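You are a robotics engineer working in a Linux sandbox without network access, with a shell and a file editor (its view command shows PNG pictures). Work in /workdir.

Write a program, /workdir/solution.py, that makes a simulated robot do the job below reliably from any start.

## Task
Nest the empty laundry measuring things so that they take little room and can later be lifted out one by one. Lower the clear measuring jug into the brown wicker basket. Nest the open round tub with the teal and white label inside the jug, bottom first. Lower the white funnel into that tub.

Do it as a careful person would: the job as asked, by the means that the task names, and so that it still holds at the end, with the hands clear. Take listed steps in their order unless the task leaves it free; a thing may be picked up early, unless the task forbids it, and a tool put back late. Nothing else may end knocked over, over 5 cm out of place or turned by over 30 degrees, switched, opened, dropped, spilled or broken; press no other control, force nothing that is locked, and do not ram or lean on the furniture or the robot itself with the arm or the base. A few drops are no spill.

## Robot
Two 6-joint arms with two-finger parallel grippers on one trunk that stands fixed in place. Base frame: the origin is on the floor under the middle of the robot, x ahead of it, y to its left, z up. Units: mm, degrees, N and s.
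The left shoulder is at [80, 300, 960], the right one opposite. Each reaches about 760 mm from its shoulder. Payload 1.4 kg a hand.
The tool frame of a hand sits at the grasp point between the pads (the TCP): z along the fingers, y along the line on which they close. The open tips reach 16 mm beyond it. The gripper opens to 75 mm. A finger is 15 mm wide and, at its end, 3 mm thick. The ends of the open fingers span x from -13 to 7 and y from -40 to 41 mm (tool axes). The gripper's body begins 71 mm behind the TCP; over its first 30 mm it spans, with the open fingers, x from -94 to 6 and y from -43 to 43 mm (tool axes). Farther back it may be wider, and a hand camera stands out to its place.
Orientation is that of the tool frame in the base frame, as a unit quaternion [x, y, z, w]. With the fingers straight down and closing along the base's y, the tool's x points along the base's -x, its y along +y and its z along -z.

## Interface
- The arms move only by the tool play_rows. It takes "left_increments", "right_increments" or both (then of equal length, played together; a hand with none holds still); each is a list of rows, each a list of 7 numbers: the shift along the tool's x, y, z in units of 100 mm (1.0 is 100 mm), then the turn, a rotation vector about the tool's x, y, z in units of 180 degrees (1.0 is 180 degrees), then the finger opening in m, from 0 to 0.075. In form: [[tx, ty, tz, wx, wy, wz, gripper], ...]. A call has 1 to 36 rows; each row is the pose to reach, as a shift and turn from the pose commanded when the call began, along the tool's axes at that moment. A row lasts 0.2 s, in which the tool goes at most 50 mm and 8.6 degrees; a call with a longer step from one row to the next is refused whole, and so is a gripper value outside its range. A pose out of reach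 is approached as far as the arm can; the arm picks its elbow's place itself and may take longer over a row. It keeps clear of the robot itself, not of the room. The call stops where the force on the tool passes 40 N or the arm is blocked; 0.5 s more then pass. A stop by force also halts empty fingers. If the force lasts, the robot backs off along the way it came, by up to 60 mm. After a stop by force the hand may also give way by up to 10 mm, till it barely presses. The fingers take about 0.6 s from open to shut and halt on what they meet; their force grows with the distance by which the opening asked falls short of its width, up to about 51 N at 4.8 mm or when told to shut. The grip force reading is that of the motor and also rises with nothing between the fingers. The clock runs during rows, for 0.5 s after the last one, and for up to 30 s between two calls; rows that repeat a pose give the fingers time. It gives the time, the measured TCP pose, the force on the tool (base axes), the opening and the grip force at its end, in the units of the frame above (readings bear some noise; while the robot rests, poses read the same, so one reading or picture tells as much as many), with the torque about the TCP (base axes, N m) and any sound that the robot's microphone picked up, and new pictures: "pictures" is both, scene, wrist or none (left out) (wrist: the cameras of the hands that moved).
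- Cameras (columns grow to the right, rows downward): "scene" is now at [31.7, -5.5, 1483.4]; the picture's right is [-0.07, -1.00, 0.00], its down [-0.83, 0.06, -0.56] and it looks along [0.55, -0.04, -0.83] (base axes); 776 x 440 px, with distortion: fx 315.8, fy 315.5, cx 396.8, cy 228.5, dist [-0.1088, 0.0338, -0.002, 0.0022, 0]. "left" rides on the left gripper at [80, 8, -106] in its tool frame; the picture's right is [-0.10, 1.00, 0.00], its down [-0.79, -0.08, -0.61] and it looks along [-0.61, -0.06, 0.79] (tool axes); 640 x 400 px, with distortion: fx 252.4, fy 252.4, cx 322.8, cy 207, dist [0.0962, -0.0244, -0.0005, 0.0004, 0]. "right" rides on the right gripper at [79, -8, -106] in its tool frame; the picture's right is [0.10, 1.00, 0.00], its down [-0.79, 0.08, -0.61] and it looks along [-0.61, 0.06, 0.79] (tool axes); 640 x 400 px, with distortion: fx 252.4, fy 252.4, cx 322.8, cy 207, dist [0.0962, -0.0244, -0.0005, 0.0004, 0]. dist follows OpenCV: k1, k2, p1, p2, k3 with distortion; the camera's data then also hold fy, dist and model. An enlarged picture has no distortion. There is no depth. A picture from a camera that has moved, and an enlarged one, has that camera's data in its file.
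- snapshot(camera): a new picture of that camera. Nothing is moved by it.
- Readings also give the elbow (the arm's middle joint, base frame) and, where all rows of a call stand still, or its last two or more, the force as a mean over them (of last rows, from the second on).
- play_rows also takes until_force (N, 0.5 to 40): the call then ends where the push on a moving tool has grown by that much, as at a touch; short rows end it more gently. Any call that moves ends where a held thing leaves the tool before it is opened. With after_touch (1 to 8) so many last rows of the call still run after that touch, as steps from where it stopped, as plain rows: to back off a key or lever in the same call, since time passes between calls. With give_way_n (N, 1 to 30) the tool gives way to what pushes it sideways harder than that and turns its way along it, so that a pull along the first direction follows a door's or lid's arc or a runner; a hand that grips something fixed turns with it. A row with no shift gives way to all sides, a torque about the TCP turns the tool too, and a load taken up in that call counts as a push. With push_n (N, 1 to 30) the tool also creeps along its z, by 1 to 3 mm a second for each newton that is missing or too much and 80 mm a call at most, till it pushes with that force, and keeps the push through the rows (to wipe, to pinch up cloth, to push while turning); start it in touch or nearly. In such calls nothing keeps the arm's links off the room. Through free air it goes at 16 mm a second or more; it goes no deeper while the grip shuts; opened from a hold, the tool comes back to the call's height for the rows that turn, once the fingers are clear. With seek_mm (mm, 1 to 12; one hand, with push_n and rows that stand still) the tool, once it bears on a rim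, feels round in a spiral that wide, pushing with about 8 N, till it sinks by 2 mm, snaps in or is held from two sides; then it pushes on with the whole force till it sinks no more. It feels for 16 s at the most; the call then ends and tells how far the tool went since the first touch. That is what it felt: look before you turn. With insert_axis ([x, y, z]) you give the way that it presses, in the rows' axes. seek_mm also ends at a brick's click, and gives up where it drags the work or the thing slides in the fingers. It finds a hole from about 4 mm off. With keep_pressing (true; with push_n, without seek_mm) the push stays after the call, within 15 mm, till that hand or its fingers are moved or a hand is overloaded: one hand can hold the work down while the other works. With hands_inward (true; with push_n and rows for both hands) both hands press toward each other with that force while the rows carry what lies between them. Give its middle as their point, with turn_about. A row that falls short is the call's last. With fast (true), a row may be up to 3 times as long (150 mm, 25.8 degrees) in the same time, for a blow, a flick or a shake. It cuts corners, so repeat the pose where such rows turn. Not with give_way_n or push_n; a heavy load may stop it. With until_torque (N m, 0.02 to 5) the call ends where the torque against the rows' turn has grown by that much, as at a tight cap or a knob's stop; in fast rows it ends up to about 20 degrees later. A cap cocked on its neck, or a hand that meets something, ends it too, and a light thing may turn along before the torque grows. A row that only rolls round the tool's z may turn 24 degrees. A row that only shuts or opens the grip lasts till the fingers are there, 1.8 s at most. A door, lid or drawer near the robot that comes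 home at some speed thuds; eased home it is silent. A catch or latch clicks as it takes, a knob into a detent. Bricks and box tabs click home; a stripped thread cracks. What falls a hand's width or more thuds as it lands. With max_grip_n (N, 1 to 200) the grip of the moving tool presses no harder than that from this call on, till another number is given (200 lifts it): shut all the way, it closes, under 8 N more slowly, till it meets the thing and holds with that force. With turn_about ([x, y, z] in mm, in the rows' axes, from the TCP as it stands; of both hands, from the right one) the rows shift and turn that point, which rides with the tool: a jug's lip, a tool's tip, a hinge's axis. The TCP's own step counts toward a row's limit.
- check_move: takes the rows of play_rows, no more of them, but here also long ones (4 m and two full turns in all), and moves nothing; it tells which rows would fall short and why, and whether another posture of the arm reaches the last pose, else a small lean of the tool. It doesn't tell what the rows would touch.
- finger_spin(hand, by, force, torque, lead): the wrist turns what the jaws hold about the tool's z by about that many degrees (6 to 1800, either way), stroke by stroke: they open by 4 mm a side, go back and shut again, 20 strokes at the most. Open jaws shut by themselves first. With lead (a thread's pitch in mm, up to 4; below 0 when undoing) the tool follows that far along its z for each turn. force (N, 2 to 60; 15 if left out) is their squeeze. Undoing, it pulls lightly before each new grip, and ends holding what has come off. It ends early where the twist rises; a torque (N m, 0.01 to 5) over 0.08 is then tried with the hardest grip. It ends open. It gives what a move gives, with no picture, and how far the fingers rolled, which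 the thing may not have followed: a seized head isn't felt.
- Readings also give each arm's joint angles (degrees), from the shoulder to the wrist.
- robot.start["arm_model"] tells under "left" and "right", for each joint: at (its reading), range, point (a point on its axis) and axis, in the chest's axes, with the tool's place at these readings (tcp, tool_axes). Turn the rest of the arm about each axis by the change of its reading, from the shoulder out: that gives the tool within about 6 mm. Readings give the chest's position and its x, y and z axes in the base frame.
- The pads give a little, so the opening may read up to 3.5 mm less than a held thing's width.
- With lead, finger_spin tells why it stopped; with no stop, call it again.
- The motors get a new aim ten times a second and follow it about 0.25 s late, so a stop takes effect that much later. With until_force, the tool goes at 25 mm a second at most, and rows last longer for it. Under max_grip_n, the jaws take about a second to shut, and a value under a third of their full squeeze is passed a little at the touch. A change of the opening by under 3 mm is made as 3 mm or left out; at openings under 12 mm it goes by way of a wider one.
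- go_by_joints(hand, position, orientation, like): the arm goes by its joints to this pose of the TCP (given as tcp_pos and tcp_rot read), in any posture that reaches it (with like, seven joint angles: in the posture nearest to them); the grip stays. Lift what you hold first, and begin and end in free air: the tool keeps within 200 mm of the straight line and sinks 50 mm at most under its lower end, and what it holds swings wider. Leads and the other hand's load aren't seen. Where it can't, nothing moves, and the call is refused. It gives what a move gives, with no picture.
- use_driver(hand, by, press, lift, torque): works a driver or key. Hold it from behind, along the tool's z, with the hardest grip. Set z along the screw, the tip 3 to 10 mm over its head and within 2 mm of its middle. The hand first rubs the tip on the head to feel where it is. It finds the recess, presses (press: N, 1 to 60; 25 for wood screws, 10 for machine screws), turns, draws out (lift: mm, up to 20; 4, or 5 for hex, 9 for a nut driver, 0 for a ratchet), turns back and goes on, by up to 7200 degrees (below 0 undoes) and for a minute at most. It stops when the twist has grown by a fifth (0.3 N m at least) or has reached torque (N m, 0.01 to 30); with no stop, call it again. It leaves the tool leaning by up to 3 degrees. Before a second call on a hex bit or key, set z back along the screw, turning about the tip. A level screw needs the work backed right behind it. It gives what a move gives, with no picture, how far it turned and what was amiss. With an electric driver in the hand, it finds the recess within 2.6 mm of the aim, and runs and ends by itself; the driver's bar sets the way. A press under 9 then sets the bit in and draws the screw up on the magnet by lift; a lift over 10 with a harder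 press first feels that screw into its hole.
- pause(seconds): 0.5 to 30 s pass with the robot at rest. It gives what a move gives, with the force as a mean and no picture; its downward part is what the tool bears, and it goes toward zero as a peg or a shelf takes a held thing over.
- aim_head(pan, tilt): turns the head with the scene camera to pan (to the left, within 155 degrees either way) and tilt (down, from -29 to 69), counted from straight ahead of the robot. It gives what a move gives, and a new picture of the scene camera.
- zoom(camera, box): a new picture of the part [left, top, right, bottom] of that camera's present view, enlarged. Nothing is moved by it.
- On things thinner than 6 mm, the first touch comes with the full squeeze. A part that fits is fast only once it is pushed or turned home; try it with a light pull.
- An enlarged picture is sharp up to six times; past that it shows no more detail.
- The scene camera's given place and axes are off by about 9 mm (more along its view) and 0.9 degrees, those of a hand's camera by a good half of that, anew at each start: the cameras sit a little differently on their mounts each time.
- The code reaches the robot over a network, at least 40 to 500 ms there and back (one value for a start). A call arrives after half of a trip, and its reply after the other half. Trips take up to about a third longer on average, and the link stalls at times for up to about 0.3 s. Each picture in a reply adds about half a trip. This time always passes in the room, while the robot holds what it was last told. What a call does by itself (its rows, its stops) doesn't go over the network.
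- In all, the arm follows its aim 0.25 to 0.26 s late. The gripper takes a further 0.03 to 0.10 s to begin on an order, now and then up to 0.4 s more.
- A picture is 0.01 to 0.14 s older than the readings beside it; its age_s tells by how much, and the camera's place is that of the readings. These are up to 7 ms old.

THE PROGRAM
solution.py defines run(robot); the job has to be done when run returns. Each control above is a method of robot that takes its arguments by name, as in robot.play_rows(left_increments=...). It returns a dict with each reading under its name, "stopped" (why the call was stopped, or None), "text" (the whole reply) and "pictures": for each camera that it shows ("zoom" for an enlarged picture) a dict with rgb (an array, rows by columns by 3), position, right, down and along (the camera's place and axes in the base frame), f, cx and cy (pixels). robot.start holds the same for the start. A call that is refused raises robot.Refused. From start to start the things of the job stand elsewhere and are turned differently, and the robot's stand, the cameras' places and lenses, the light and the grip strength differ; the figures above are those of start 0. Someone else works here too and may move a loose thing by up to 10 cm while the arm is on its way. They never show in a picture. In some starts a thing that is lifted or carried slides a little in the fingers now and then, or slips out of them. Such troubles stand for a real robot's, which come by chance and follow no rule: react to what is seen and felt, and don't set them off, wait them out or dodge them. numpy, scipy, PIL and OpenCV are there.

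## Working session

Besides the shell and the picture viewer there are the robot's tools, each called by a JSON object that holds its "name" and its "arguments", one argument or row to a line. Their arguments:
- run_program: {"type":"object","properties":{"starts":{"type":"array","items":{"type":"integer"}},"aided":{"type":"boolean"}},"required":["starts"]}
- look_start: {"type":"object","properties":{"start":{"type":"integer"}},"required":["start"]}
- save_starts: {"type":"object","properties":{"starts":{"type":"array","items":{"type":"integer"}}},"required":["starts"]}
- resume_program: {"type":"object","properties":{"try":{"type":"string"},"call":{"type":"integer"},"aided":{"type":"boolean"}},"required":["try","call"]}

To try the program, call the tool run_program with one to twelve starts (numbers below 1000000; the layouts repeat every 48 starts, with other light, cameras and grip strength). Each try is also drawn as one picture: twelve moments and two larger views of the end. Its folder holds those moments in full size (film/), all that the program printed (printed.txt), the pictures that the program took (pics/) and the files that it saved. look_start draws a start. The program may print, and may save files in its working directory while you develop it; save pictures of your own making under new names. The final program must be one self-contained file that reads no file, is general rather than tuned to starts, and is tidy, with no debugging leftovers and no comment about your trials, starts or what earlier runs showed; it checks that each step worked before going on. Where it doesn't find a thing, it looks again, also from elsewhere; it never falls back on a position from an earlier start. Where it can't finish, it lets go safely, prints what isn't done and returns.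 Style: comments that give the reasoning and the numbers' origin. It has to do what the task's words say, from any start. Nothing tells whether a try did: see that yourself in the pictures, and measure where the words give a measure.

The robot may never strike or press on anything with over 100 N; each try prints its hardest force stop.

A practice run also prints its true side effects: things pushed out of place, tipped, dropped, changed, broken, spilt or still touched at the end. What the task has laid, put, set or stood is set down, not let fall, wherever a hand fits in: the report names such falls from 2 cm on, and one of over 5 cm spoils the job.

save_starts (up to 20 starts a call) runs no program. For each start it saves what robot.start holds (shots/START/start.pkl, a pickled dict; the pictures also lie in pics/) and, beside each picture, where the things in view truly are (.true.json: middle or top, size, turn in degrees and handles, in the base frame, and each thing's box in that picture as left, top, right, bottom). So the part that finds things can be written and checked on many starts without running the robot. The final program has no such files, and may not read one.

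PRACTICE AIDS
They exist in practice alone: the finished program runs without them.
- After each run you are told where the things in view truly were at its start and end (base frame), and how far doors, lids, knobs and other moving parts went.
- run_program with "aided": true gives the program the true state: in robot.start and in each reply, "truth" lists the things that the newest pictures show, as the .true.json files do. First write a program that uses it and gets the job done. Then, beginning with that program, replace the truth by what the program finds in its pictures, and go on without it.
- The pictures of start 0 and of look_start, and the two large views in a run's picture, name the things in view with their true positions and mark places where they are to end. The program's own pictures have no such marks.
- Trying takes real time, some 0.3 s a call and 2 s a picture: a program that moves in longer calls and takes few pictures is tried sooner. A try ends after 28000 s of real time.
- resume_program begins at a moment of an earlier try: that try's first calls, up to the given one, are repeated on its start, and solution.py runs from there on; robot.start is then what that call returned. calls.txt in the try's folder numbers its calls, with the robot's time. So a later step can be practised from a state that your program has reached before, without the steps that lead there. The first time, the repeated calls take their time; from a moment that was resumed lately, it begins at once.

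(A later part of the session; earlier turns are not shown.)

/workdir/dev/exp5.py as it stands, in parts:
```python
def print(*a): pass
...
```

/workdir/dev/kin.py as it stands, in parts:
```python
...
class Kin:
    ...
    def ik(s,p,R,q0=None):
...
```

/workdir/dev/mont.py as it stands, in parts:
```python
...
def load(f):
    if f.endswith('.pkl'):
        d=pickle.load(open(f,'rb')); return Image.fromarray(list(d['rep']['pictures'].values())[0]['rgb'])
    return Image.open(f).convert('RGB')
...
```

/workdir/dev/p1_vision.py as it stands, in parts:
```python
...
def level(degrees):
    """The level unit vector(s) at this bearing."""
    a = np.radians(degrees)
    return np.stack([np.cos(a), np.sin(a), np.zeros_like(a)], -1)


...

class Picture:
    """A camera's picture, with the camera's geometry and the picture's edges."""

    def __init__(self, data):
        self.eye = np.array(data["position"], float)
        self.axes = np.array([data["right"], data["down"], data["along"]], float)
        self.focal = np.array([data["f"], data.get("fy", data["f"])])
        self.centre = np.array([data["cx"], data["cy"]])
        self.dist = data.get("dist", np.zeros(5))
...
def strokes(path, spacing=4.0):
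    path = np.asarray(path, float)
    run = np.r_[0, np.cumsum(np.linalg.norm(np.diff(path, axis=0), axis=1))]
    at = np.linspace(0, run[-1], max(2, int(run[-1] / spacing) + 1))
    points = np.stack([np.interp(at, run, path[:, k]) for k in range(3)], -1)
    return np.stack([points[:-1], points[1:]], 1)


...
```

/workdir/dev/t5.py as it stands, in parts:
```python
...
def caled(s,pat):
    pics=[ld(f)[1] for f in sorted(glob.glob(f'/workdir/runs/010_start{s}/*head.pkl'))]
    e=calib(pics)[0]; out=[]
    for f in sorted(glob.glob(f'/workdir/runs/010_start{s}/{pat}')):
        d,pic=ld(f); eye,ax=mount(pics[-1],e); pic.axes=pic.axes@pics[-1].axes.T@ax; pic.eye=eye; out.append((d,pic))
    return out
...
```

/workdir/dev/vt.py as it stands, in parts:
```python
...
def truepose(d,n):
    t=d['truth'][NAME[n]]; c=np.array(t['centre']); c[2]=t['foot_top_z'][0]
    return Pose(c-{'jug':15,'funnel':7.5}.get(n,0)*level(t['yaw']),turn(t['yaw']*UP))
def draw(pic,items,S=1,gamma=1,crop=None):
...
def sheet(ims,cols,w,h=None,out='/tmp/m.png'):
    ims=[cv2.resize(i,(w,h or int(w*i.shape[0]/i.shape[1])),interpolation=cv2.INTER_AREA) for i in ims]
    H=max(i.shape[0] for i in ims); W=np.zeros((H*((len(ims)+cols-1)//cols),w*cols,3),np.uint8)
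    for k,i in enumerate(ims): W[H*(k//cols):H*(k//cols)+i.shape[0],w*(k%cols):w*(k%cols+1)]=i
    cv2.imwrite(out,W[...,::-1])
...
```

View /workdir/start0/pics/000_scene.png

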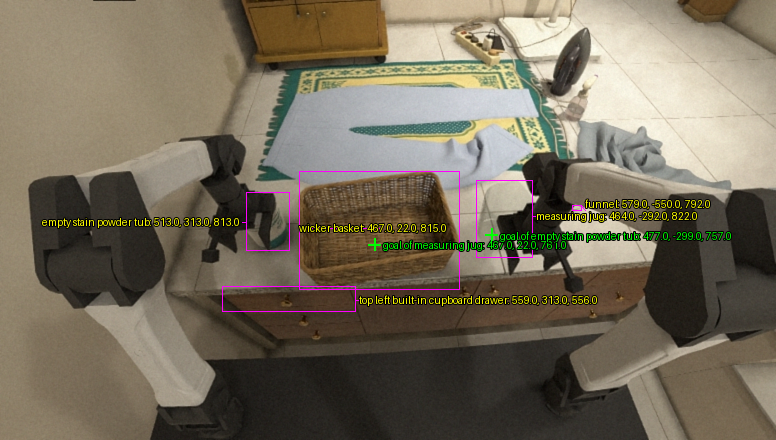

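```bash
cd /workdir/dev && cat > t6.py <<'EOF'
from t5 import *
def rr(a,b,c,z,spacing=4.):
    pts=[np.array([sx*(a-c),sy*(b-c),z])+c*level(np.linspace(k*90,k*90+90,10)) for k,(sx,sy) in enumerate(((1,1),(-1,1),(-1,-1),(1,-1)))]
    return strokes(np.concatenate(pts+[pts[0][:1]]),spacing)
if __name__=='__main__':
  ims=[]
  for s in (0,17,19,26):
    d,pic=caled(s,'*_z_basket.pkl')[0]; P=truepose(d,'basket')
    ims.append(draw(pic,[(lambda e:rr(180,125,40,124,8),P,(255,0,0)),(lambda e:rr(150,95,30,7,8),P,(0,255,255))],gamma=.7))
  sheet(ims,2,776)
EOF
python3 t6.py
```

```text
(no output)
```

View /tmp/m.png

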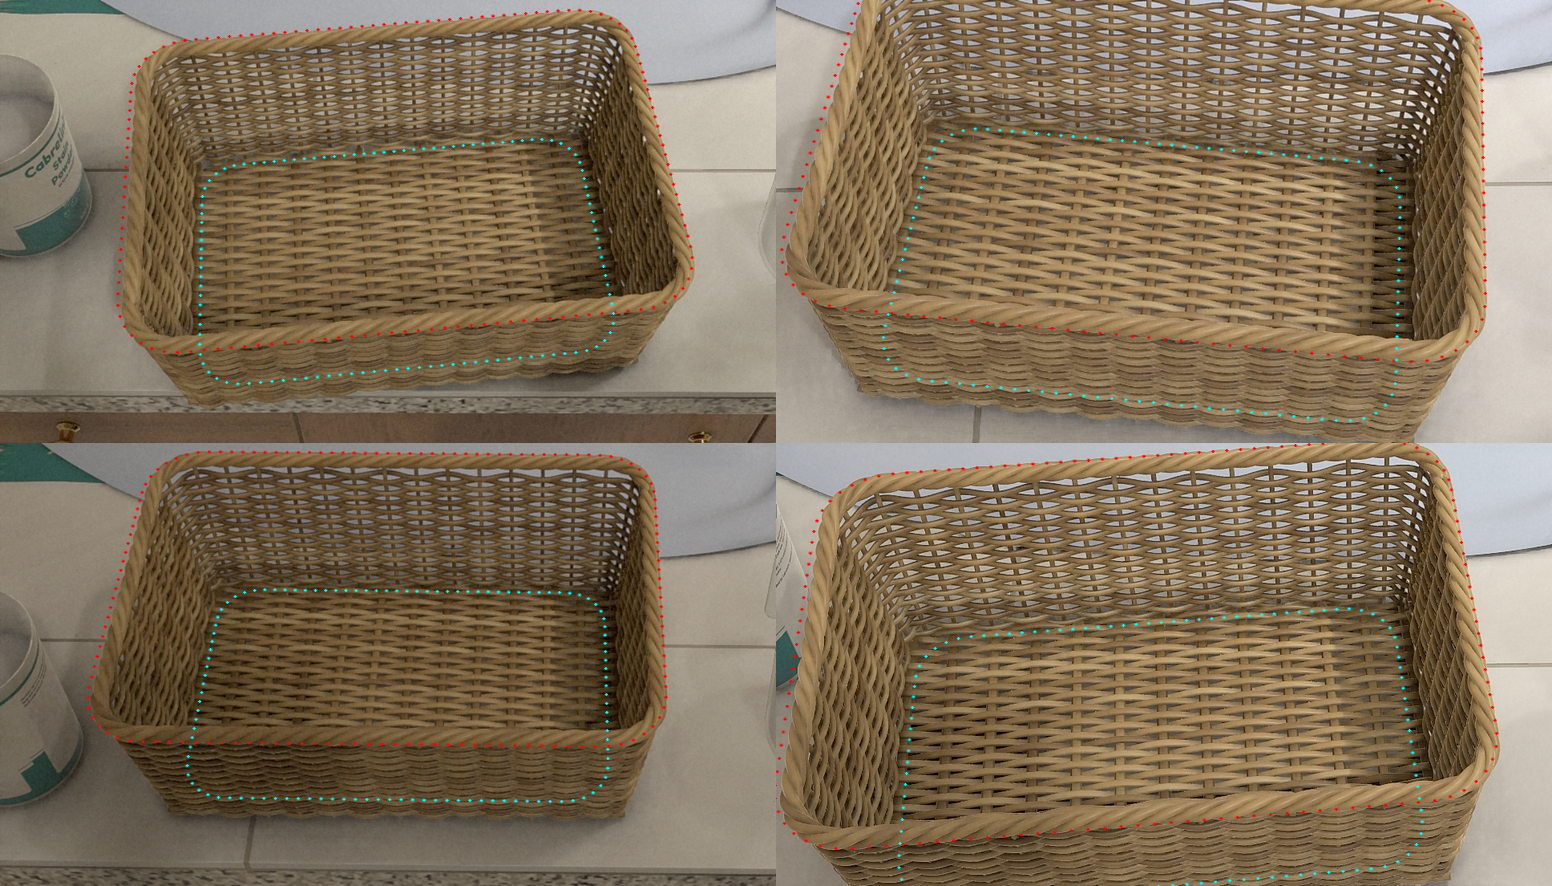

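```bash
cd /workdir/dev && python3 - <<'EOF'
import pickle,glob
for f in sorted(glob.glob('../runs/006_start0/*.pkl')):
    if 'tub_over' in f or 'fun_in' in f:
        d=pickle.load(open(f,'rb')); print(f); 
        for k in ('funnel','empty stain powder tub','measuring jug'): print('  ',d['truth'].get(k))
print({k:(v if k!='pictures' else list(v)) for k,v in d['last'].items() if k not in('text','truth','arm_model')})
d=pickle.load(open('../shots/0/start.pkl','rb')); print(d['arm_model']['right'])
EOF
cat ../runs/010_start14/printed.txt | tail -5; ls ../runs/010_start14
```

```text
../runs/006_start0/015_z_tub_over.pkl
   {'name': 'funnel', 'centre': [579.0, -550.0, 792.0], 'size': [90.0, 75.0, 85.0], 'yaw': 86.0, 'tilt': 0, 'foot_top_z': [750.0, 835.0]}
   {'name': 'empty stain powder tub', 'centre': [481.0, 17.0, 975.0], 'size': [104.0, 104.0, 125.0], 'yaw': -46.0, 'tilt': 5, 'foot_top_z': [907.0, 1044.0]}
   {'name': 'measuring jug', 'centre': [459.0, -32.0, 830.0], 'size': [173.0, 120.0, 145.0], 'yaw': 171.0, 'tilt': 0, 'foot_top_z': [758.0, 903.0], 'handles': [[379.0, -20.0, 838.0]]}
../runs/006_start0/016_w_tub_over.pkl
   {'name': 'funnel', 'centre': [579.0, -550.0, 792.0], 'size': [90.0, 75.0, 85.0], 'yaw': 86.0, 'tilt': 0, 'foot_top_z': [750.0, 835.0]}
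   {'name': 'empty stain powder tub', 'centre': [481.0, 17.0, 975.0], 'size': [104.0, 104.0, 125.0], 'yaw': -46.0, 'tilt': 5, 'foot_top_z': [907.0, 1044.0]}
   {'name': 'measuring jug', 'centre': [459.0, -32.0, 830.0], 'size': [173.0, 120.0, 145.0], 'yaw': 171.0, 'tilt': 0, 'foot_top_z': [758.0, 903.0], 'handles': [[379.0, -20.0, 838.0]]}
../runs/006_start0/036_z_fun_in.pkl
   {'name': 'funnel', 'centre': [476.0, -86.0, 823.0], 'size': [90.0, 75.0, 85.0], 'yaw': 126.0, 'tilt': 24, 'foot_top_z': [762.0, 885.0]}
   {'name': 'empty stain powder tub', 'centre': [460.0, -89.0, 825.0], 'size': [104.0, 104.0, 125.0], 'yaw': -74.0, 'tilt': 0, 'foot_top_z': [762.0, 887.0]}
   {'name': 'measuring jug', 'centre': [447.0, -82.0, 830.0], 'size': [173.0, 120.0, 145.0], 'yaw': 156.0, 'tilt': 0, 'foot_top_z': [758.0, 903.0], 'handles': [[373.0, -49.0, 838.0]]}
{'stopped': None, 't': 95.3, 'left_tcp_pos': [208.4, 382.4, 984.5], 'left_tcp_rot': [-0.259, 0.956, 0.044, 0.128], 'left_force': [0.4, 0.0, 1.2], 'left_ft_torque': [0.06, -0.03, 0.04], 'left_opening': 12.4, 'left_gripper_force': 0.0, 'left_joint angles': [-27.9, -27.5, 0.0, 123.6, 68.5, 91.7, 2.1], 'left_elbow': [-29.8, 251.9, 1194.0], 'right_tcp_pos': [207.6, -384.1, 979.1], 'right_tcp_rot': [0.261, 0.956, -0.037, 0.13], 'right_force': [2.8, 0.4, 1.8], 'right_ft_torque': [-0.08, -0.04, -0.03], 'right_opening': 24.8, 'right_gripper_force': 0.1, 'right_joint angles': [-29.5, -27.8, 0.0, 125.0, 67.2, 90.4, 1.0], 'right_elbow': [-30.0, -249.1, 1194.0], 'chest position': [-0.0, 0.0, 959.8], 'chest axes': [[1.0, 0.0, 0.0], [0.0, 1.0, 0.0], [0.0, 0.0, 1.0]], 'head pan, tilt': [0.0, 54.9], "left joints allow a turn about the tool's z of": [130.0, -130.0], "right joints allow a turn about the tool's z of": [130.0, -130.0], 'left_mean force':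 [0.95, 0.47, 0.65], 'right_mean force': [0.39, 0.51, 9.77], 'left hand out of reach, approached as far as the arm can': "row 3 (row 3: the arm can't take that pose from this posture; short by 19.0 mm and 1.0 degrees)"}
{'at': [0.24, 8.01, 0.0, 118.36, 53.67, 90.3, -0.23], 'range': [[-148.0, 173.0], [-88.0, 118.0], [0.0, 0.0], [2.0, 175.0], [-88.0, 88.0], [2.0, 178.0], [-118.0, 118.0]], 'point': [[60.0, -300.0, -40.9], [80.0, -299.9, 0.0], [80.0, -299.9, 0.0], [116.8, -299.7, 261.4], [349.6, -298.7, 164.4], [389.1, -298.6, 90.4], [349.6, -299.0, 55.1]], 'axis': [[0.0, 0.0, 1.0], [-0.0043, 1.0, 0.0], [0.0, 0.0, 0.0], [-0.0043, 1.0, 0.0], [-0.0043, 1.0, 0.0], [-1.0, -0.0043, 0.0007], [-0.0007, -0.0052, -1.0]], 'slides': [False, False, False, False, False, False, False], 'tcp': [305.5, -300.0, -75.8], 'tool_axes': [[-1.0, -0.0082, 0.0007], [-0.0082, 1.0, -0.0052], [-0.0007, -0.0052, -1.0]]}
001_head.pkl
002_head.pkl
003_head.pkl
004_head.pkl
005_head.pkl
006_tile0.pkl
007_tile1.pkl
008_z_jug.pkl
009_z_funnel.pkl
010_z_tub.pkl
011_z_basket.pkl
012_w_jug.pkl
013_wz_jug.pkl
014_w_funnel.pkl
015_w_tub.pkl
calls.txt
film
film.png
pics
printed.txt
solution.py
```

```bash
cd /workdir/dev && cp p1_vision.py old_p1.py && cat > p0_head.py <<'EOF'
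"""Nest the measuring jug in the wicker basket, the tub in the jug and the funnel in the tub.

The head camera is first calibrated against the counter's own pattern. The things are then
found by laying their outlines on the edges in its pictures. Each thing is moved by a plan
that is checked for reach and room beforehand, is looked at again before the fingers go down
on it and before it is lowered, and is lowered by feel. Units are mm, degrees and N.
"""
import cv2
import numpy as np
from scipy.optimize import least_squares
from scipy.spatial.transform import Rotation

COUNTER = 750.0  # height of the counter's top

EOF
python3 - <<'EOF'
s=open('p1_vision.py').read()
a=s.index('class Picture'); 
geo='''
# ---------------------------------------------------------------- geometry
# These helpers also take whole arrays of angles and poses, so that thousands of plans can
# be weighed at once.

UP = np.array([0.0, 0.0, 1.0])


def level(degrees):
    """The level unit vector at this bearing."""
    a = np.radians(degrees)
    return np.stack([np.cos(a), np.sin(a), np.zeros_like(a)], -1)


def bearing(v):
    return np.degrees(np.arctan2(v[..., 1], v[..., 0]))


def across(v):
    """The level length of a vector."""
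    return np.hypot(v[..., 0], v[..., 1])


def times(amount, vector):
    return np.asarray(amount, float)[..., None] * vector


def wrap(degrees):
    return (degrees + 180) % 360 - 180


def turn(vector):
    """The rotation matrix of a rotation vector in degrees."""
    v = np.asarray(vector, float)
    return Rotation.from_rotvec(v.reshape(-1, 3), degrees=True).as_matrix().reshape(v.shape + (3,))


def turn_vector(matrix):
    return Rotation.from_matrix(matrix).as_rotvec(degrees=True)


def rotated(matrix, points):
    return np.einsum("...ij,...j->...i", matrix, points)


class Pose:
    """A place and a turn. A thing's own frame has its origin in the middle of its foot, z up
    its axis and x toward its handle or tab (the basket's along its length)."""

    def __init__(self, p, R):
        self.p, self.R = np.array(p, float), np.array(R, float)

    @staticmethod
    def upright(p, yaw):
        return Pose(p, turn(times(yaw, UP)))

    def __call__(self, points):
        return rotated(self.R, points) + self.p

    def __mul__(self, other):
        return Pose(self(other.p), self.R @ other.R)

    def inverse(self):
        back = self.R.swapaxes(-1, -2)
        return Pose(-rotated(back, self.p), back)

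    def shifted(self, shift):
        return Pose(self.p + shift, self.R)

    def at_height(self, z):
        return self.shifted(times(z - self.p[..., 2], UP))

    def turned(self, vector, about):
        R = turn(vector)
        return Pose(about + rotated(R, self.p - about), R @ self.R)

    @property
    def tilt(self):
        return np.degrees(np.arccos(np.clip(self.R[..., 2, 2], -1, 1)))

    @property
    def yaw(self):
        return bearing(self.R[..., 0])


# ---------------------------------------------------------------- pictures

'''
open('p1_vision.py','w').write(geo+s[a:])
EOF
cat > p4_plan.py <<'EOF'


# ---------------------------------------------------------------- planning

def aimed(heading, pitch):
    """The tool's axes with the fingers closing level, square to the heading, and leaning
    toward it by pitch from straight down. Leaning is what gives these arms their reach."""
    return turn(times(heading, UP)) @ turn(times(-pitch, [0, 1, 0])) @ np.diag([-1.0, 1.0, -1.0])


def reach(root, tool):
    """How far a tool pose lies inside the arm's reach. The lengths are those of the arm model:
    the wrist's centre is fixed to the tool and lies in the arm's upright plane; from there it
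    is 74 mm to the fifth joint, 252.3 to the elbow and 264 to the shoulder."""
    wrist = tool([-43.5, 0, -166.6]) - root
    fingers = tool.R[..., 2]
    way = (fingers * level(bearing(wrist))).sum(-1) + 1j * fingers[..., 2]
    span = across(wrist) - 20 + 1j * wrist[..., 2] - 74 * way / np.abs(way)
    cosine = (np.abs(span) ** 2 + 252.3 ** 2 - 264 ** 2) / (2 * 252.3 * np.abs(span))
    fifth = wrap(np.degrees(np.angle(span / way) - np.arccos(cosine.clip(-1, 1))) - 13.7)
    # The fifth joint ends at 88 degrees either way; a degree of it is about 4 mm at the tool.
    return np.minimum(516.3 - np.abs(span), 4 * (88 - np.abs(fifth)))


def finger_points(opening):
    """The fingers' outer edges in the tool's frame. Each is a plate with a straight edge at
    x = 7 and a slanted one, and a rib that thickens from the 3 mm of its tip."""
    slanted = ((16, -8), (8, -14), (0, -20), (-10, -28), (-20, -37), (-30, -48), (-40, -60), (-55, -90))
    return np.array([(x, side * (opening / 2 + thick), z) for z, edge in slanted for side in (-1, 1)
                     for x, thick in ((7, 3 + 0.3 * (16 - z)), (edge, 3))])


# The hand's camera, its stalk and the gripper's body, as balls: x, y, z, radius.
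BULK = np.array([(80, 0, -113, 20), (50, 0, -113, 12), (20, 0, -113, 12), (-44, 0, -120, 50)])


def room(tool, opening, distance):
    """The least distance of the hand from something."""
    return np.minimum(distance(tool(finger_points(opening))).min(-1, keepdims=True),
                      (distance(tool(BULK[:, :3])) - BULK[:, 3]).min(-1, keepdims=True))


def inside_basket(basket, points):
    """How far points lie inside the middle of the basket's wall, seen from above."""
    beyond = np.abs(basket.inverse()(points)[..., :2]) - BASKET_HALF + BASKET_CORNER
    return BASKET_CORNER - across(beyond.clip(0)) - beyond.max(-1).clip(None, 0)


def from_things(basket, cups):
    """The distance of points from the counter, the basket's wall and upright round things,
    each given as (pose, radius, height)."""
    def distance(points):
        z = points[..., 2]
        wall = np.maximum(np.abs(inside_basket(basket, points)) - BASKET_WALL, z - COUNTER - BASKET_HEIGHT)
        return np.min([z - COUNTER, wall] + [np.maximum(across(points - pose.p) - radius, z - pose.p[2] - height)
                                             for pose, radius, height in cups], axis=0)
    return distance


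def best_plan(weigh, *ranges):
    """Choose a plan's free numbers from their ranges. weigh gives a cost and a list of
    (margin, margin wanted). The ranges are sampled at random, then ever closer round the best
    samples. Returns the numbers and the plan's least margin."""
    low, high = np.array(ranges, float).T
    chance = np.random.default_rng(0)
    samples = chance.uniform(low, high, (6000, len(low)))
    for spread in (0.1, 0.05, 0.02, 0.01, 0):
        cost, margins = weigh(*samples.T[..., None])
        for margin, wanted in margins:
            cost = cost + 10 * (1 - margin / wanted).clip(0) ** 2
        order = np.argsort(cost[:, 0])[:40]
        best = samples[order[0]], min(margin[order[0], 0] for margin, _ in margins)
        scatter = spread * (high - low) * chance.normal(size=(40, 40, len(low)))
        scatter[0] = 0
        samples = (samples[order] + scatter).reshape(-1, len(low)).clip(low, high)
    return best


def rim_pinch(root, thing, cup, swing, side, pitch):
    """The tool astride a cup's wall. The fingers close along a radius, so they can only lean
    along the rim: they take it on the left or the right as seen along their heading. The
    hand is rolled by the wall's slope, which leaves the cup hanging upright."""
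    heading = bearing(thing.p - root) + swing
    side = np.where(side < 0, -1, 1)
    point = thing.p + times(side * cup.radius, level(heading + 90)) + (cup.height - cup.bite) * UP
    return Pose(point, turn(times(-side * cup.slope, level(heading))) @ aimed(heading, pitch)), heading


def brought(root, grip, heading, thing, spot, swing):
    """A gripping tool pose once the thing stands at spot, turned about its own axis so that
    the hand's heading is the arm's there, plus swing."""
    return grip.turned(times(bearing(spot - root) + swing - heading, UP), thing.p).shifted(spot - thing.p)
EOF
cat > t7.py <<'EOF'
for f in ('p0_head','p1_vision','p4_plan'): exec(open(f+'.py').read())
from kin import Kin
import pickle
K=Kin(pickle.load(open('../shots/0/start.pkl','rb'))['arm_model']['right'])
rng=np.random.default_rng(0); root=np.array([60,-300,960.]); bad=0;n=0
for i in range(300):
    b=rng.uniform(-30,50); p=root+rng.uniform(300,700)*level(b); p[2]=rng.uniform(820,1060)
    sw=rng.uniform(-80,80); T=Pose(p,turn(rng.uniform(-22,22)*level(b+sw))@aimed(np.array(b+sw),np.array(rng.uniform(5,65))))
    q,e=K.ik(T.p,T.R); m=reach(root,T)
    if (e<1)!=(m>0): bad+=1; print(round(m),round(e,1),q.round())
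    n+=m>0
print(bad,n)
EOF
python3 t7.py
```

```text
-1 0.3 [ 63.  37.   0.  76.  88. 147.  97.]
1 182
```

```bash
cd /workdir/dev && python3 - <<'EOF'
s=open('p4_plan.py').read()
s=s[:s.index('def rim_pinch')]
s+='''def heading_of(tool):
    return bearing(tool.R[..., 1]) - 90


class Move:
    """The ways to take a thing and to put it where it belongs. `grip` and `end` turn free
    numbers into a tool pose, a cost and margins. A swing is the angle from the arm's own
    bearing to the hand's heading. `held` is the thing's pose in the tool's frame."""

    def __init__(self, root, poses):
        self.root, self.poses = root, poses
        self.thing = poses[self.kind]
        self.others = from_things(poses[BASKET], [(pose, kind.radius + 3, kind.height) for kind, pose in poses.items()
                                                  if kind not in (BASKET, self.kind)])

    def plan_grip(self):
        """The grip from which the thing can also be put down well, the height at which the
        tool is to carry it, and the least margin."""
        def weigh(*numbers):
            grip, cost, margins = self.grip(*numbers[:3])
            end, end_cost, end_margins = self.weighed_end(grip.inverse() * self.thing, *numbers[3:])
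            lifted = grip.at_height(self.carry_height(grip, self.thing))
            return cost + end_cost + (numbers[0] / 60) ** 2, margins + end_margins + [
                (reach(self.root, grip), 25), (reach(self.root, lifted), 25),
                (room(grip, self.opening, self.others), 12)]

        numbers, margin = best_plan(weigh, *self.grips, *self.ends)
        return self.grip(*numbers[:3])[0], margin

    def plan_end(self, held):
        numbers, margin = best_plan(lambda *numbers: self.weighed_end(held, *numbers)[1:], *self.ends)
        return self.end(held, *numbers)[0], margin

    def weighed_end(self, held, *numbers):
        end, cost, margins = self.end(held, *numbers)
        hover = end.at_height(self.carry_height(end, end * held))
        return end, cost + (numbers[0] / 60) ** 2, margins + [(reach(self.root, end), 25), (reach(self.root, hover), 25)]

    def carry_height(self, tool, thing):
        """The tool's height at which the thing's foot passes 20 mm over the highest rim."""
        droop = self.kind.radius * np.sin(np.radians(thing.tilt))
        return tool.p[..., 2] - thing.p[..., 2] + droop + self.highest_rim + 20

    def standing(self, held, spot, swing):
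        """The held thing upright at spot, turned so as to give the hand this swing."""
        return Pose.upright(spot, bearing(spot - self.root) + swing - heading_of(held.inverse()))


class CupMove(Move):
    """The jug and the tub are too wide for the gripper, so they are pinched by the wall."""
    grips = (-60, 60), (-1, 1), (15, 60)  # swing, left or right, pitch
    opening = 44

    def pinch(self, swing, side, pitch):
        """The fingers close along a radius and can only lean along the rim, so they take it
        on the left or the right. The hand is rolled by the wall's slope, which leaves the
        cup hanging upright."""
        heading = bearing(self.thing.p - self.root) + swing
        side = np.where(side < 0, -1, 1)
        point = self.thing.p + times(side * (self.kind.radius - 1), level(heading + 90)) + self.pinch_height * UP
        return Pose(point, turn(times(-side * self.slope, level(heading))) @ aimed(heading, pitch))


class JugMove(CupMove):
    kind, hand = JUG, "right"
    pinch_height, slope = 136, 4.0
    highest_rim = COUNTER + BASKET.height
    ends = (-50, 50), (-100, 100), (-45, 45)  # swing, place along and across the basket

    def grip(self, swing, side, pitch):
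        tool = self.pinch(swing, side, pitch)
        # The handle takes up the first 25 degrees of the rim either way, fingers included,
        # and the spout the last 42. A degree is a millimetre there.
        angle = np.abs(wrap(bearing(tool.p - self.thing.p) - self.thing.yaw))
        return tool, ((pitch - 28) / 25) ** 2, [(angle - 25, 25), (138 - angle, 20)]

    def end(self, held, swing, along, aside):
        basket = self.poses[BASKET]
        spot = basket(np.stack([along, aside, 0 * along + BASKET_FLOOR], -1))
        jug = self.standing(held, spot, swing)
        tool = jug * held.inverse()
        footprint = np.r_[JUG.radius * level(np.arange(0, 360, 30.0)), [(102, -12, 0), (102, 12, 0)]]
        free = inside_basket(basket, jug(footprint)).min(-1, keepdims=True) - BASKET_WALL
        # Both arms have to work here later, and do so best within 500 mm of their roots.
        far = sum(((across(spot - root) - 500).clip(0) / 50) ** 2 for root in ROOTS.values())
        return tool, far + (along / 120) ** 2, [(free, 25), (room(tool, self.opening, self.others), 12)]


class TubMove(CupMove):
    kind, hand = TUB, "left"
    pinch_height, slope = 121, 2.7
    highest_rim = COUNTER + BASKET_FLOOR + JUG.height
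    ends = ((-50, 50),)  # swing

    def grip(self, swing, side, pitch):
        # Taken on its left, the tub hangs between the hand and the head camera.
        return self.pinch(swing, side, pitch), ((pitch - 28) / 25) ** 2 + 2 * (side < 0), []

    def end(self, held, swing):
        tub = self.standing(held, self.poses[JUG].p + 4 * UP, swing)  # the jug's foot is 4 mm thick
        tool = tub * held.inverse()
        return tool, 0, [(room(tool, 12, from_things(self.poses[BASKET], [])), 12)]


class FunnelMove(Move):
    """The funnel stands on its mouth and is taken by the spout. With its tab it is 91 mm long,
    and the tub narrows from 100 to 88 mm: level, it would wedge half way down. It goes in
    tipped by 22 degrees toward the tab, which shortens it to 85 mm, and ends loose on the floor."""
    kind, hand = FUNNEL, "right"
    opening = 60
    highest_rim = TubMove.highest_rim
    grips = (-70, 70), (-1, 1), (15, 62)  # swing, unused, pitch
    ends = (-60, 60), (-15, 15), (0, 45)  # swing, tip across the tab, height over the tub's floor

    def grip(self, swing, _, pitch):
        heading = bearing(self.thing.p - self.root) + swing
        # The pads are wider behind the TCP, so the spout is taken 3 mm behind it.
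        point = self.thing.p + 3 * level(heading) + 75 * UP
        return Pose(point, aimed(heading, pitch)), ((pitch - 35) / 40) ** 2, []

    def end(self, held, swing, aside, height):
        tub, jug = self.poses[TUB], self.poses[JUG]
        tip = turn(np.stack([aside, 0 * aside + 22, 0 * aside], -1))
        # The middle of mouth and tab goes on the tub's axis; the tipped tab hangs 17 mm under it.
        middle = self.standing(held, tub.p + times(2 + 17 + height, UP), swing)
        tool = middle * Pose(rotated(tip, [-7, 0, 0]), tip) * held.inverse()

        def in_the_mouths(points):
            return np.min([np.maximum(np.abs(across(points - pose.p) - kind.radius + 1) - 1,
                                      points[..., 2] - pose.p[2] - kind.height) for pose, kind in ((tub, TUB), (jug, JUG))], axis=0)

        return tool, (height / 15) ** 2 + (aside / 15) ** 2, [
            (room(tool, 20, in_the_mouths), 3), (room(tool, 20, from_things(self.poses[BASKET], [])), 10)]
'''
open('p4_plan.py','w').write(s)
EOF
cat > p2_things.py <<'EOF'


# ---------------------------------------------------------------- the things
class Kind:
    def __init__(self, name, radius, height):
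        self.name, self.radius, self.height = name, radius, height


BASKET = Kind("basket", 0, 130)
JUG = Kind("jug", 59.5, 145)
TUB = Kind("tub", 52, 125)
FUNNEL = Kind("funnel", 45, 85)
BASKET_HALF, BASKET_CORNER, BASKET_WALL, BASKET_FLOOR = np.array([169, 114]), 30, 14, 7
ROOTS = {"left": np.array([60.0, 300.0, 960.0]), "right": np.array([60.0, -300.0, 960.0])}
EOF
cat > t8.py <<'EOF'
for f in ('p0_head','p1_vision','p2_things','p4_plan'): exec(open(f+'.py').read())
import json,glob,time
NAME={JUG:'measuring jug',TUB:'empty stain powder tub',FUNNEL:'funnel',BASKET:'wicker basket'}
def layout(s):
    T={}
    for f in glob.glob(f'../shots/{s}/**/*.true.json',recursive=True):
        j=json.load(open(f)); j=j['things'] if isinstance(j,dict) and 'things' in j else j
        for t in j: T[t['name']]=t
    out={}
    for k,n in NAME.items():
        if n not in T: return None
        t=T[n]; c=np.array(t['centre']); c[2]=750
        out[k]=Pose.upright(c-{JUG:15,FUNNEL:7.5}.get(k,0)*level(t['yaw']),t['yaw'])
    return out
def desc(root,T): 
    return f"sw{wrap(heading_of(T)-bearing(T.p-root)):4.0f} p{180-T.tilt:3.0f}"
if __name__=='__main__':
  for s in range(30):
    P=layout(s)
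    if not P: continue
    o=f'{s:2d}'; t0=time.time()
    for M in (JugMove,TubMove,FunnelMove):
        r=ROOTS[M.hand]; m=M(r,P); g,mg=m.plan_grip(); held=g.inverse()*P[M.kind]; e,me=m.plan_end(held); P[M.kind]=e*held
        o+=f' | {desc(r,g)} m{mg:3.0f} -> {desc(r,e)} m{me:3.0f}'
        if M is JugMove: o+=f' {P[JUG].p[:2].round()}'
    print(o,'drop',round((P[FUNNEL]([7,0,0]))[2]-P[TUB].p[2]-19),f'{time.time()-t0:.1f}s')
EOF
python3 t8.py
```

```text
Traceback (most recent call last):
  File "/workdir/dev/t8.py", line 23, in <module>
    r=ROOTS[M.hand]; m=M(r,P); g,mg=m.plan_grip(); held=g.inverse()*P[M.kind]; e,me=m.plan_end(held); P[M.kind]=e*held
                                    ~~~~~~~~~~~^^
  File "<string>", line 105, in plan_grip
  File "<string>", line 68, in best_plan
  File "<string>", line 99, in weigh
  File "<string>", line 113, in weighed_end
  File "<string>", line 164, in end
  File "<string>", line 39, in room
  File "<string>", line 54, in distance
NameError: name 'BASKET_HEIGHT' is not defined
```

```bash
cd /workdir/dev && sed -i 's/BASKET_HEIGHT/BASKET.height/' p4_plan.py && python3 t8.py
```

```text
 0 | sw -29 p 30 m 16 -> sw  21 p 30 m 17 [469.   8.] | sw  -6 p 34 m 25 -> sw   1 p 34 m 25 | sw  24 p 56 m  3 -> sw  34 p 55 m  3 drop 6 1.2s
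 1 | sw -37 p 33 m 21 -> sw -19 p 33 m 21 [482.   8.] | sw   1 p 36 m 25 -> sw  -2 p 36 m 25 | sw   8 p 31 m  3 -> sw -19 p 47 m  3 drop 4 1.5s
 2 | sw -20 p 31 m 24 -> sw   4 p 31 m 25 [448.  11.] | sw  -7 p 31 m 25 -> sw  -2 p 31 m 25 | sw  14 p 54 m  3 -> sw  10 p 34 m  3 drop 3 1.2s
 3 | sw  31 p 60 m 12 -> sw  -9 p 60 m 12 [528. 123.] | sw  -7 p 33 m 25 -> sw   0 p 33 m 25 | sw -45 p 38 m  3 -> sw  44 p 50 m  3 drop 10 1.3s
 4 | sw   3 p 40 m 20 -> sw  -9 p 40 m 20 [528.  -8.] | sw   8 p 42 m 12 -> sw  14 p 42 m 12 | sw  30 p 25 m  3 -> sw -20 p 42 m  3 drop 0 1.4s
 5 | sw  50 p 35 m 24 -> sw   0 p 35 m 24 [483.  -4.] | sw  -7 p 36 m 25 -> sw   3 p 36 m 25 | sw -14 p 26 m  3 -> sw -24 p 44 m  3 drop 0 1.5s
 6 | sw  53 p 33 m 24 -> sw -15 p 33 m 24 [434.  66.] | sw  -7 p 28 m 44 -> sw  -7 p 28 m 44 | sw   2 p 19 m  3 -> sw  -2 p 36 m  3 drop 4 1.5s
 7 | sw -12 p 37 m 24 -> sw   2 p 37 m 24 [488.  -1.] | sw  -6 p 37 m 25 -> sw   4 p 37 m 25 | sw -24 p 62 m  4 -> sw  20 p 41 m  3 drop 0 1.5s
 8 | sw  56 p 36 m 18 -> sw  -3 p 36 m 17 [483.  -3.] | sw  -6 p 36 m 25 -> sw   3 p 36 m 25 | sw   6 p 56 m  3 -> sw  30 p 36 m  3 drop 2 1.5s
 9 | sw -21 p 44 m 20 -> sw   3 p 44 m 20 [532.  -5.] | sw  -6 p 42 m 12 -> sw  16 p 42 m 12 | sw -13 p 40 m  3 -> sw -24 p 56 m  3 drop 10 1.5s
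10 | sw -33 p 37 m 13 -> sw   8 p 37 m 12 [484.  15.] | sw  -7 p 35 m 25 -> sw   2 p 35 m 25 | sw  -0 p 38 m  3 -> sw -31 p 59 m  3 drop 7 1.3s
11 | sw   6 p 46 m 13 -> sw  -6 p 46 m 13 [481.  76.] | sw  -7 p 30 m 25 -> sw  -4 p 30 m 25 | sw -12 p 30 m  3 -> sw  41 p 46 m  3 drop 2 1.5s
12 | sw -13 p 33 m 13 -> sw   7 p 33 m 13 [481.  -5.] | sw   5 p 39 m 20 -> sw  -6 p 39 m 20 | sw  18 p 57 m  4 -> sw  31 p 36 m  3 drop 2 1.3s
13 | sw -47 p 46 m 12 -> sw  -3 p 46 m 12 [528.  38.] | sw   9 p 50 m 12 -> sw -27 p 50 m 12 | sw -16 p 21 m  3 -> sw  32 p 38 m  3 drop 10 1.4s
14 | sw -36 p 29 m 23 -> sw -25 p 29 m 24 [433.  33.] | sw  -7 p 28 m 31 -> sw  -6 p 28 m 31 | sw -15 p 56 m  3 -> sw  12 p 37 m  3 drop 4 1.2s
16 | sw  -5 p 39 m 23 -> sw  -5 p 39 m 24 [450.  73.] | sw  -7 p 28 m 37 -> sw  -6 p 28 m 36 | sw  18 p 56 m  3 -> sw -25 p 38 m  3 drop 16 1.3s
17 | sw -34 p 42 m 23 -> sw  11 p 42 m 23 [514. -16.] | sw   4 p 42 m 12 -> sw   5 p 42 m 12 | sw   6 p 57 m  3 -> sw  29 p 38 m  3 drop 5 1.1s
18 | sw  -8 p 60 m 10 -> sw   3 p 60 m 10 [604.  50.] | sw  -6 p 50 m 12 -> sw  12 p 50 m 12 | sw  41 p 47 m  3 -> sw -38 p 56 m  3 drop 7 1.2s
19 | sw  -0 p 46 m 13 -> sw  -2 p 46 m 14 [530.  25.] | sw  -6 p 40 m 16 -> sw   6 p 40 m 16 | sw  -7 p 43 m  3 -> sw -26 p 58 m  3 drop 11 1.2s
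22 | sw -49 p 39 m 12 -> sw  -6 p 39 m 12 [478.  38.] | sw  -7 p 32 m 25 -> sw  -1 p 32 m 25 | sw  32 p 34 m  3 -> sw -27 p 47 m  3 drop 5 1.1s
23 | sw -11 p 36 m 15 -> sw   3 p 36 m 15 [482.  10.] | sw  -6 p 35 m 25 -> sw   2 p 35 m 25 | sw   6 p 38 m  3 -> sw -34 p 57 m  3 drop 5 1.2s
24 | sw -36 p 34 m 12 -> sw   4 p 34 m 12 [445.  41.] | sw  -7 p 28 m 27 -> sw  -6 p 28 m 27 | sw -32 p 55 m  3 -> sw -14 p 35 m  3 drop 10 1.3s
25 | sw  43 p 38 m 24 -> sw  -1 p 38 m 24 [418.  92.] | sw  -5 p 29 m 25 -> sw  -7 p 29 m 42 | sw -20 p 30 m  3 -> sw -25 p 47 m  3 drop 6 1.3s
26 | sw -49 p 44 m 13 -> sw   0 p 44 m 12 [519.  30.] | sw  -0 p 45 m 12 -> sw -20 p 45 m 12 | sw -16 p 46 m  3 -> sw -19 p 55 m  3 drop 7 1.6s
27 | sw  -9 p 45 m 13 -> sw   4 p 45 m 12 [468. 105.] | sw  -7 p 28 m 36 -> sw  -6 p 28 m 36 | sw -63 p 29 m  3 -> sw  23 p 40 m  3 drop 13 1.6s
28 | sw  12 p 41 m 13 -> sw   8 p 41 m 13 [530.  -1.] | sw  -2 p 42 m 12 -> sw  11 p 42 m 12 | sw  -8 p 43 m  3 -> sw -18 p 53 m  3 drop 7 1.6s
29 | sw -19 p 38 m 13 -> sw   6 p 38 m 12 [471.  40.] | sw  -8 p 31 m 25 -> sw  -2 p 31 m 25 | sw  26 p 34 m  3 -> sw -39 p 56 m  3 drop 2 1.5s
```

```bash
cd /workdir/dev && python3 - <<'EOF'
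s=open('p4_plan.py').read()
s=s.replace('''def room(tool, opening, distance):
    """The least distance of the hand from something."""
    return np.minimum(distance(tool(finger_points(opening))).min(-1, keepdims=True),
                      (distance(tool(BULK[:, :3])) - BULK[:, 3]).min(-1, keepdims=True))
''','''def least(values):
    return values.min(-1, keepdims=True)


def bulk_room(tool, distance):
    return least(distance(tool(BULK[:, :3])) - BULK[:, 3])


def room(tool, opening, distance):
    """The least distance of the whole hand from something."""
    return np.minimum(least(distance(tool(finger_points(opening)))), bulk_room(tool, distance))
''')
s=s.replace("inside_basket(basket, jug(footprint)).min(-1, keepdims=True) - BASKET_WALL","least(inside_basket(basket, jug(footprint))) - BASKET_WALL")
a=s.index("\n        def in_the_mouths")
s=s[:a]+'''        # A point of the fingers is free if it is within a rim or above it.
        fingers = tool(finger_points(18))
        mouths = [(least(np.maximum(kind.radius - 2 - across(fingers - pose.p), fingers[..., 2] - pose.p[2] - kind.height)), 3)
                  for pose, kind in ((tub, TUB), (jug, JUG))]
        return tool, (height / 15) ** 2 + (aside / 15) ** 2, mouths + [(bulk_room(tool, self.others), 10)]
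'''
open('p4_plan.py','w').write(s)
EOF
python3 t8.py | cut -d'|' -f4- | paste - - 
```

```text
 sw  53 p 62 m  3 -> sw  27 p 44 m  3 drop 16 1.3s	 sw  55 p 55 m  3 -> sw   4 p 38 m  3 drop 17 1.4s
 sw   9 p 54 m  3 -> sw  13 p 35 m  3 drop 3 1.4s	 sw -39 p 52 m  3 -> sw  30 p 52 m  3 drop 43 1.5s
 sw -25 p 57 m  3 -> sw -27 p 40 m  3 drop 20 1.4s	 sw -62 p 55 m  3 -> sw  -2 p 38 m  3 drop 17 1.2s
 sw -58 p 54 m  3 -> sw -17 p 36 m  3 drop 12 1.3s	 sw -26 p 62 m  3 -> sw  20 p 41 m  4 drop 1 1.3s
 sw   1 p 55 m  3 -> sw  32 p 36 m  3 drop 3 1.0s	 sw  37 p 62 m  3 -> sw  36 p 43 m  3 drop 10 1.0s
 sw -10 p 37 m  3 -> sw -12 p 59 m  3 drop 37 1.0s	 sw  28 p 52 m  3 -> sw  29 p 41 m  3 drop 26 1.0s
 sw  14 p 54 m  3 -> sw  34 p 35 m  3 drop 3 1.0s	 sw  24 p 53 m  3 -> sw  29 p 43 m  3 drop 28 1.0s
 sw  -8 p 56 m  3 -> sw  11 p 38 m  3 drop 5 1.0s	 sw  22 p 55 m  3 -> sw -26 p 38 m  3 drop 15 1.0s
 sw   8 p 57 m  3 -> sw  29 p 38 m  3 drop 4 1.0s	 sw  43 p 54 m  2 -> sw -30 p 55 m  2 drop 45 1.2s
 sw -40 p 52 m  3 -> sw -24 p 43 m  3 drop 28 1.1s	 sw -18 p 55 m  3 -> sw -22 p 38 m  3 drop 15 1.0s
 sw  45 p 48 m  3 -> sw   6 p 38 m  3 drop 26 1.0s	 sw -30 p 54 m  3 -> sw -14 p 35 m  3 drop 9 1.0s
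 sw  67 p 47 m  3 -> sw  24 p 35 m  3 drop 22 1.0s	 sw  11 p 53 m  3 -> sw  27 p 41 m  3 drop 26 1.0s
 sw -29 p 57 m  3 -> sw  27 p 44 m  3 drop 27 1.0s	 sw  27 p 60 m  3 -> sw  38 p 42 m  3 drop 9 1.0s
 sw  21 p 31 m  3 -> sw -25 p 53 m  3 drop 34 1.0s	
```

```bash
cd /workdir/dev && cp p4_plan.py /tmp/p4.bak && python3 - <<'EOF'
s=open('p4_plan.py').read()
s=s.replace("ends = (-60, 60), (-15, 15), (0, 45)","ends = (-60, 60), (-15, 15), (0, 45), (-1,1)").replace("swing, aside, height):","swing, aside, height,sg):").replace("0 * aside + 22","np.where(sg<0,-22,22)")
open('p4_plan.py','w').write(s)
EOF
python3 t8.py | cut -d'|' -f4- | paste - - ; cp /tmp/p4.bak p4_plan.py
```

```text
 sw  53 p 62 m  3 -> sw  27 p 44 m  3 drop 16 1.3s	 sw  51 p 56 m  3 -> sw   5 p 38 m  3 drop 17 1.3s
 sw   6 p 54 m  3 -> sw  13 p 36 m  3 drop 3 1.3s	 sw -32 p 53 m  3 -> sw  30 p 52 m  3 drop 44 1.3s
 sw -25 p 57 m  3 -> sw -26 p 40 m  3 drop 20 1.3s	 sw -63 p 50 m  3 -> sw -26 p 33 m  3 drop 18 1.3s
 sw -57 p 54 m  3 -> sw -17 p 36 m  3 drop 12 1.3s	 sw -26 p 62 m  7 -> sw  20 p 41 m  3 drop 1 1.3s
 sw   3 p 54 m  3 -> sw  32 p 35 m  3 drop 3 1.3s	 sw  43 p 60 m  3 -> sw  38 p 42 m  3 drop 9 1.3s
 sw -11 p 37 m  3 -> sw -12 p 59 m  3 drop 37 1.3s	 sw  27 p 52 m  3 -> sw  26 p 41 m  3 drop 26 1.3s
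 sw   9 p 55 m  3 -> sw  34 p 36 m  3 drop 3 1.3s	 sw  19 p 54 m  3 -> sw  27 p 44 m  3 drop 28 1.3s
 sw -20 p 56 m  3 -> sw  12 p 36 m  3 drop 2 1.3s	 sw  15 p 56 m  3 -> sw -23 p 38 m  3 drop 16 1.3s
 sw  10 p 60 m  3 -> sw  27 p 40 m  3 drop 0 1.3s	 sw  48 p 54 m  2 -> sw -30 p 55 m  2 drop 45 1.3s
 sw -37 p 52 m  3 -> sw -29 p 42 m  3 drop 28 1.3s	 sw -15 p 55 m  3 -> sw -20 p 38 m  3 drop 16 1.3s
 sw  49 p 51 m  3 -> sw   3 p 39 m  3 drop 25 1.3s	 sw -29 p 54 m  3 -> sw -14 p 35 m  3 drop 9 1.3s
 sw  63 p 46 m  3 -> sw  22 p 36 m  3 drop 23 1.3s	 sw   7 p 52 m  3 -> sw  28 p 41 m  3 drop 26 1.3s
 sw -24 p 57 m  3 -> sw  28 p 43 m  3 drop 27 1.3s	 sw  39 p 60 m  3 -> sw  38 p 43 m  3 drop 9 1.3s
 sw  22 p 31 m  3 -> sw -25 p 53 m  3 drop 34 1.3s	
```

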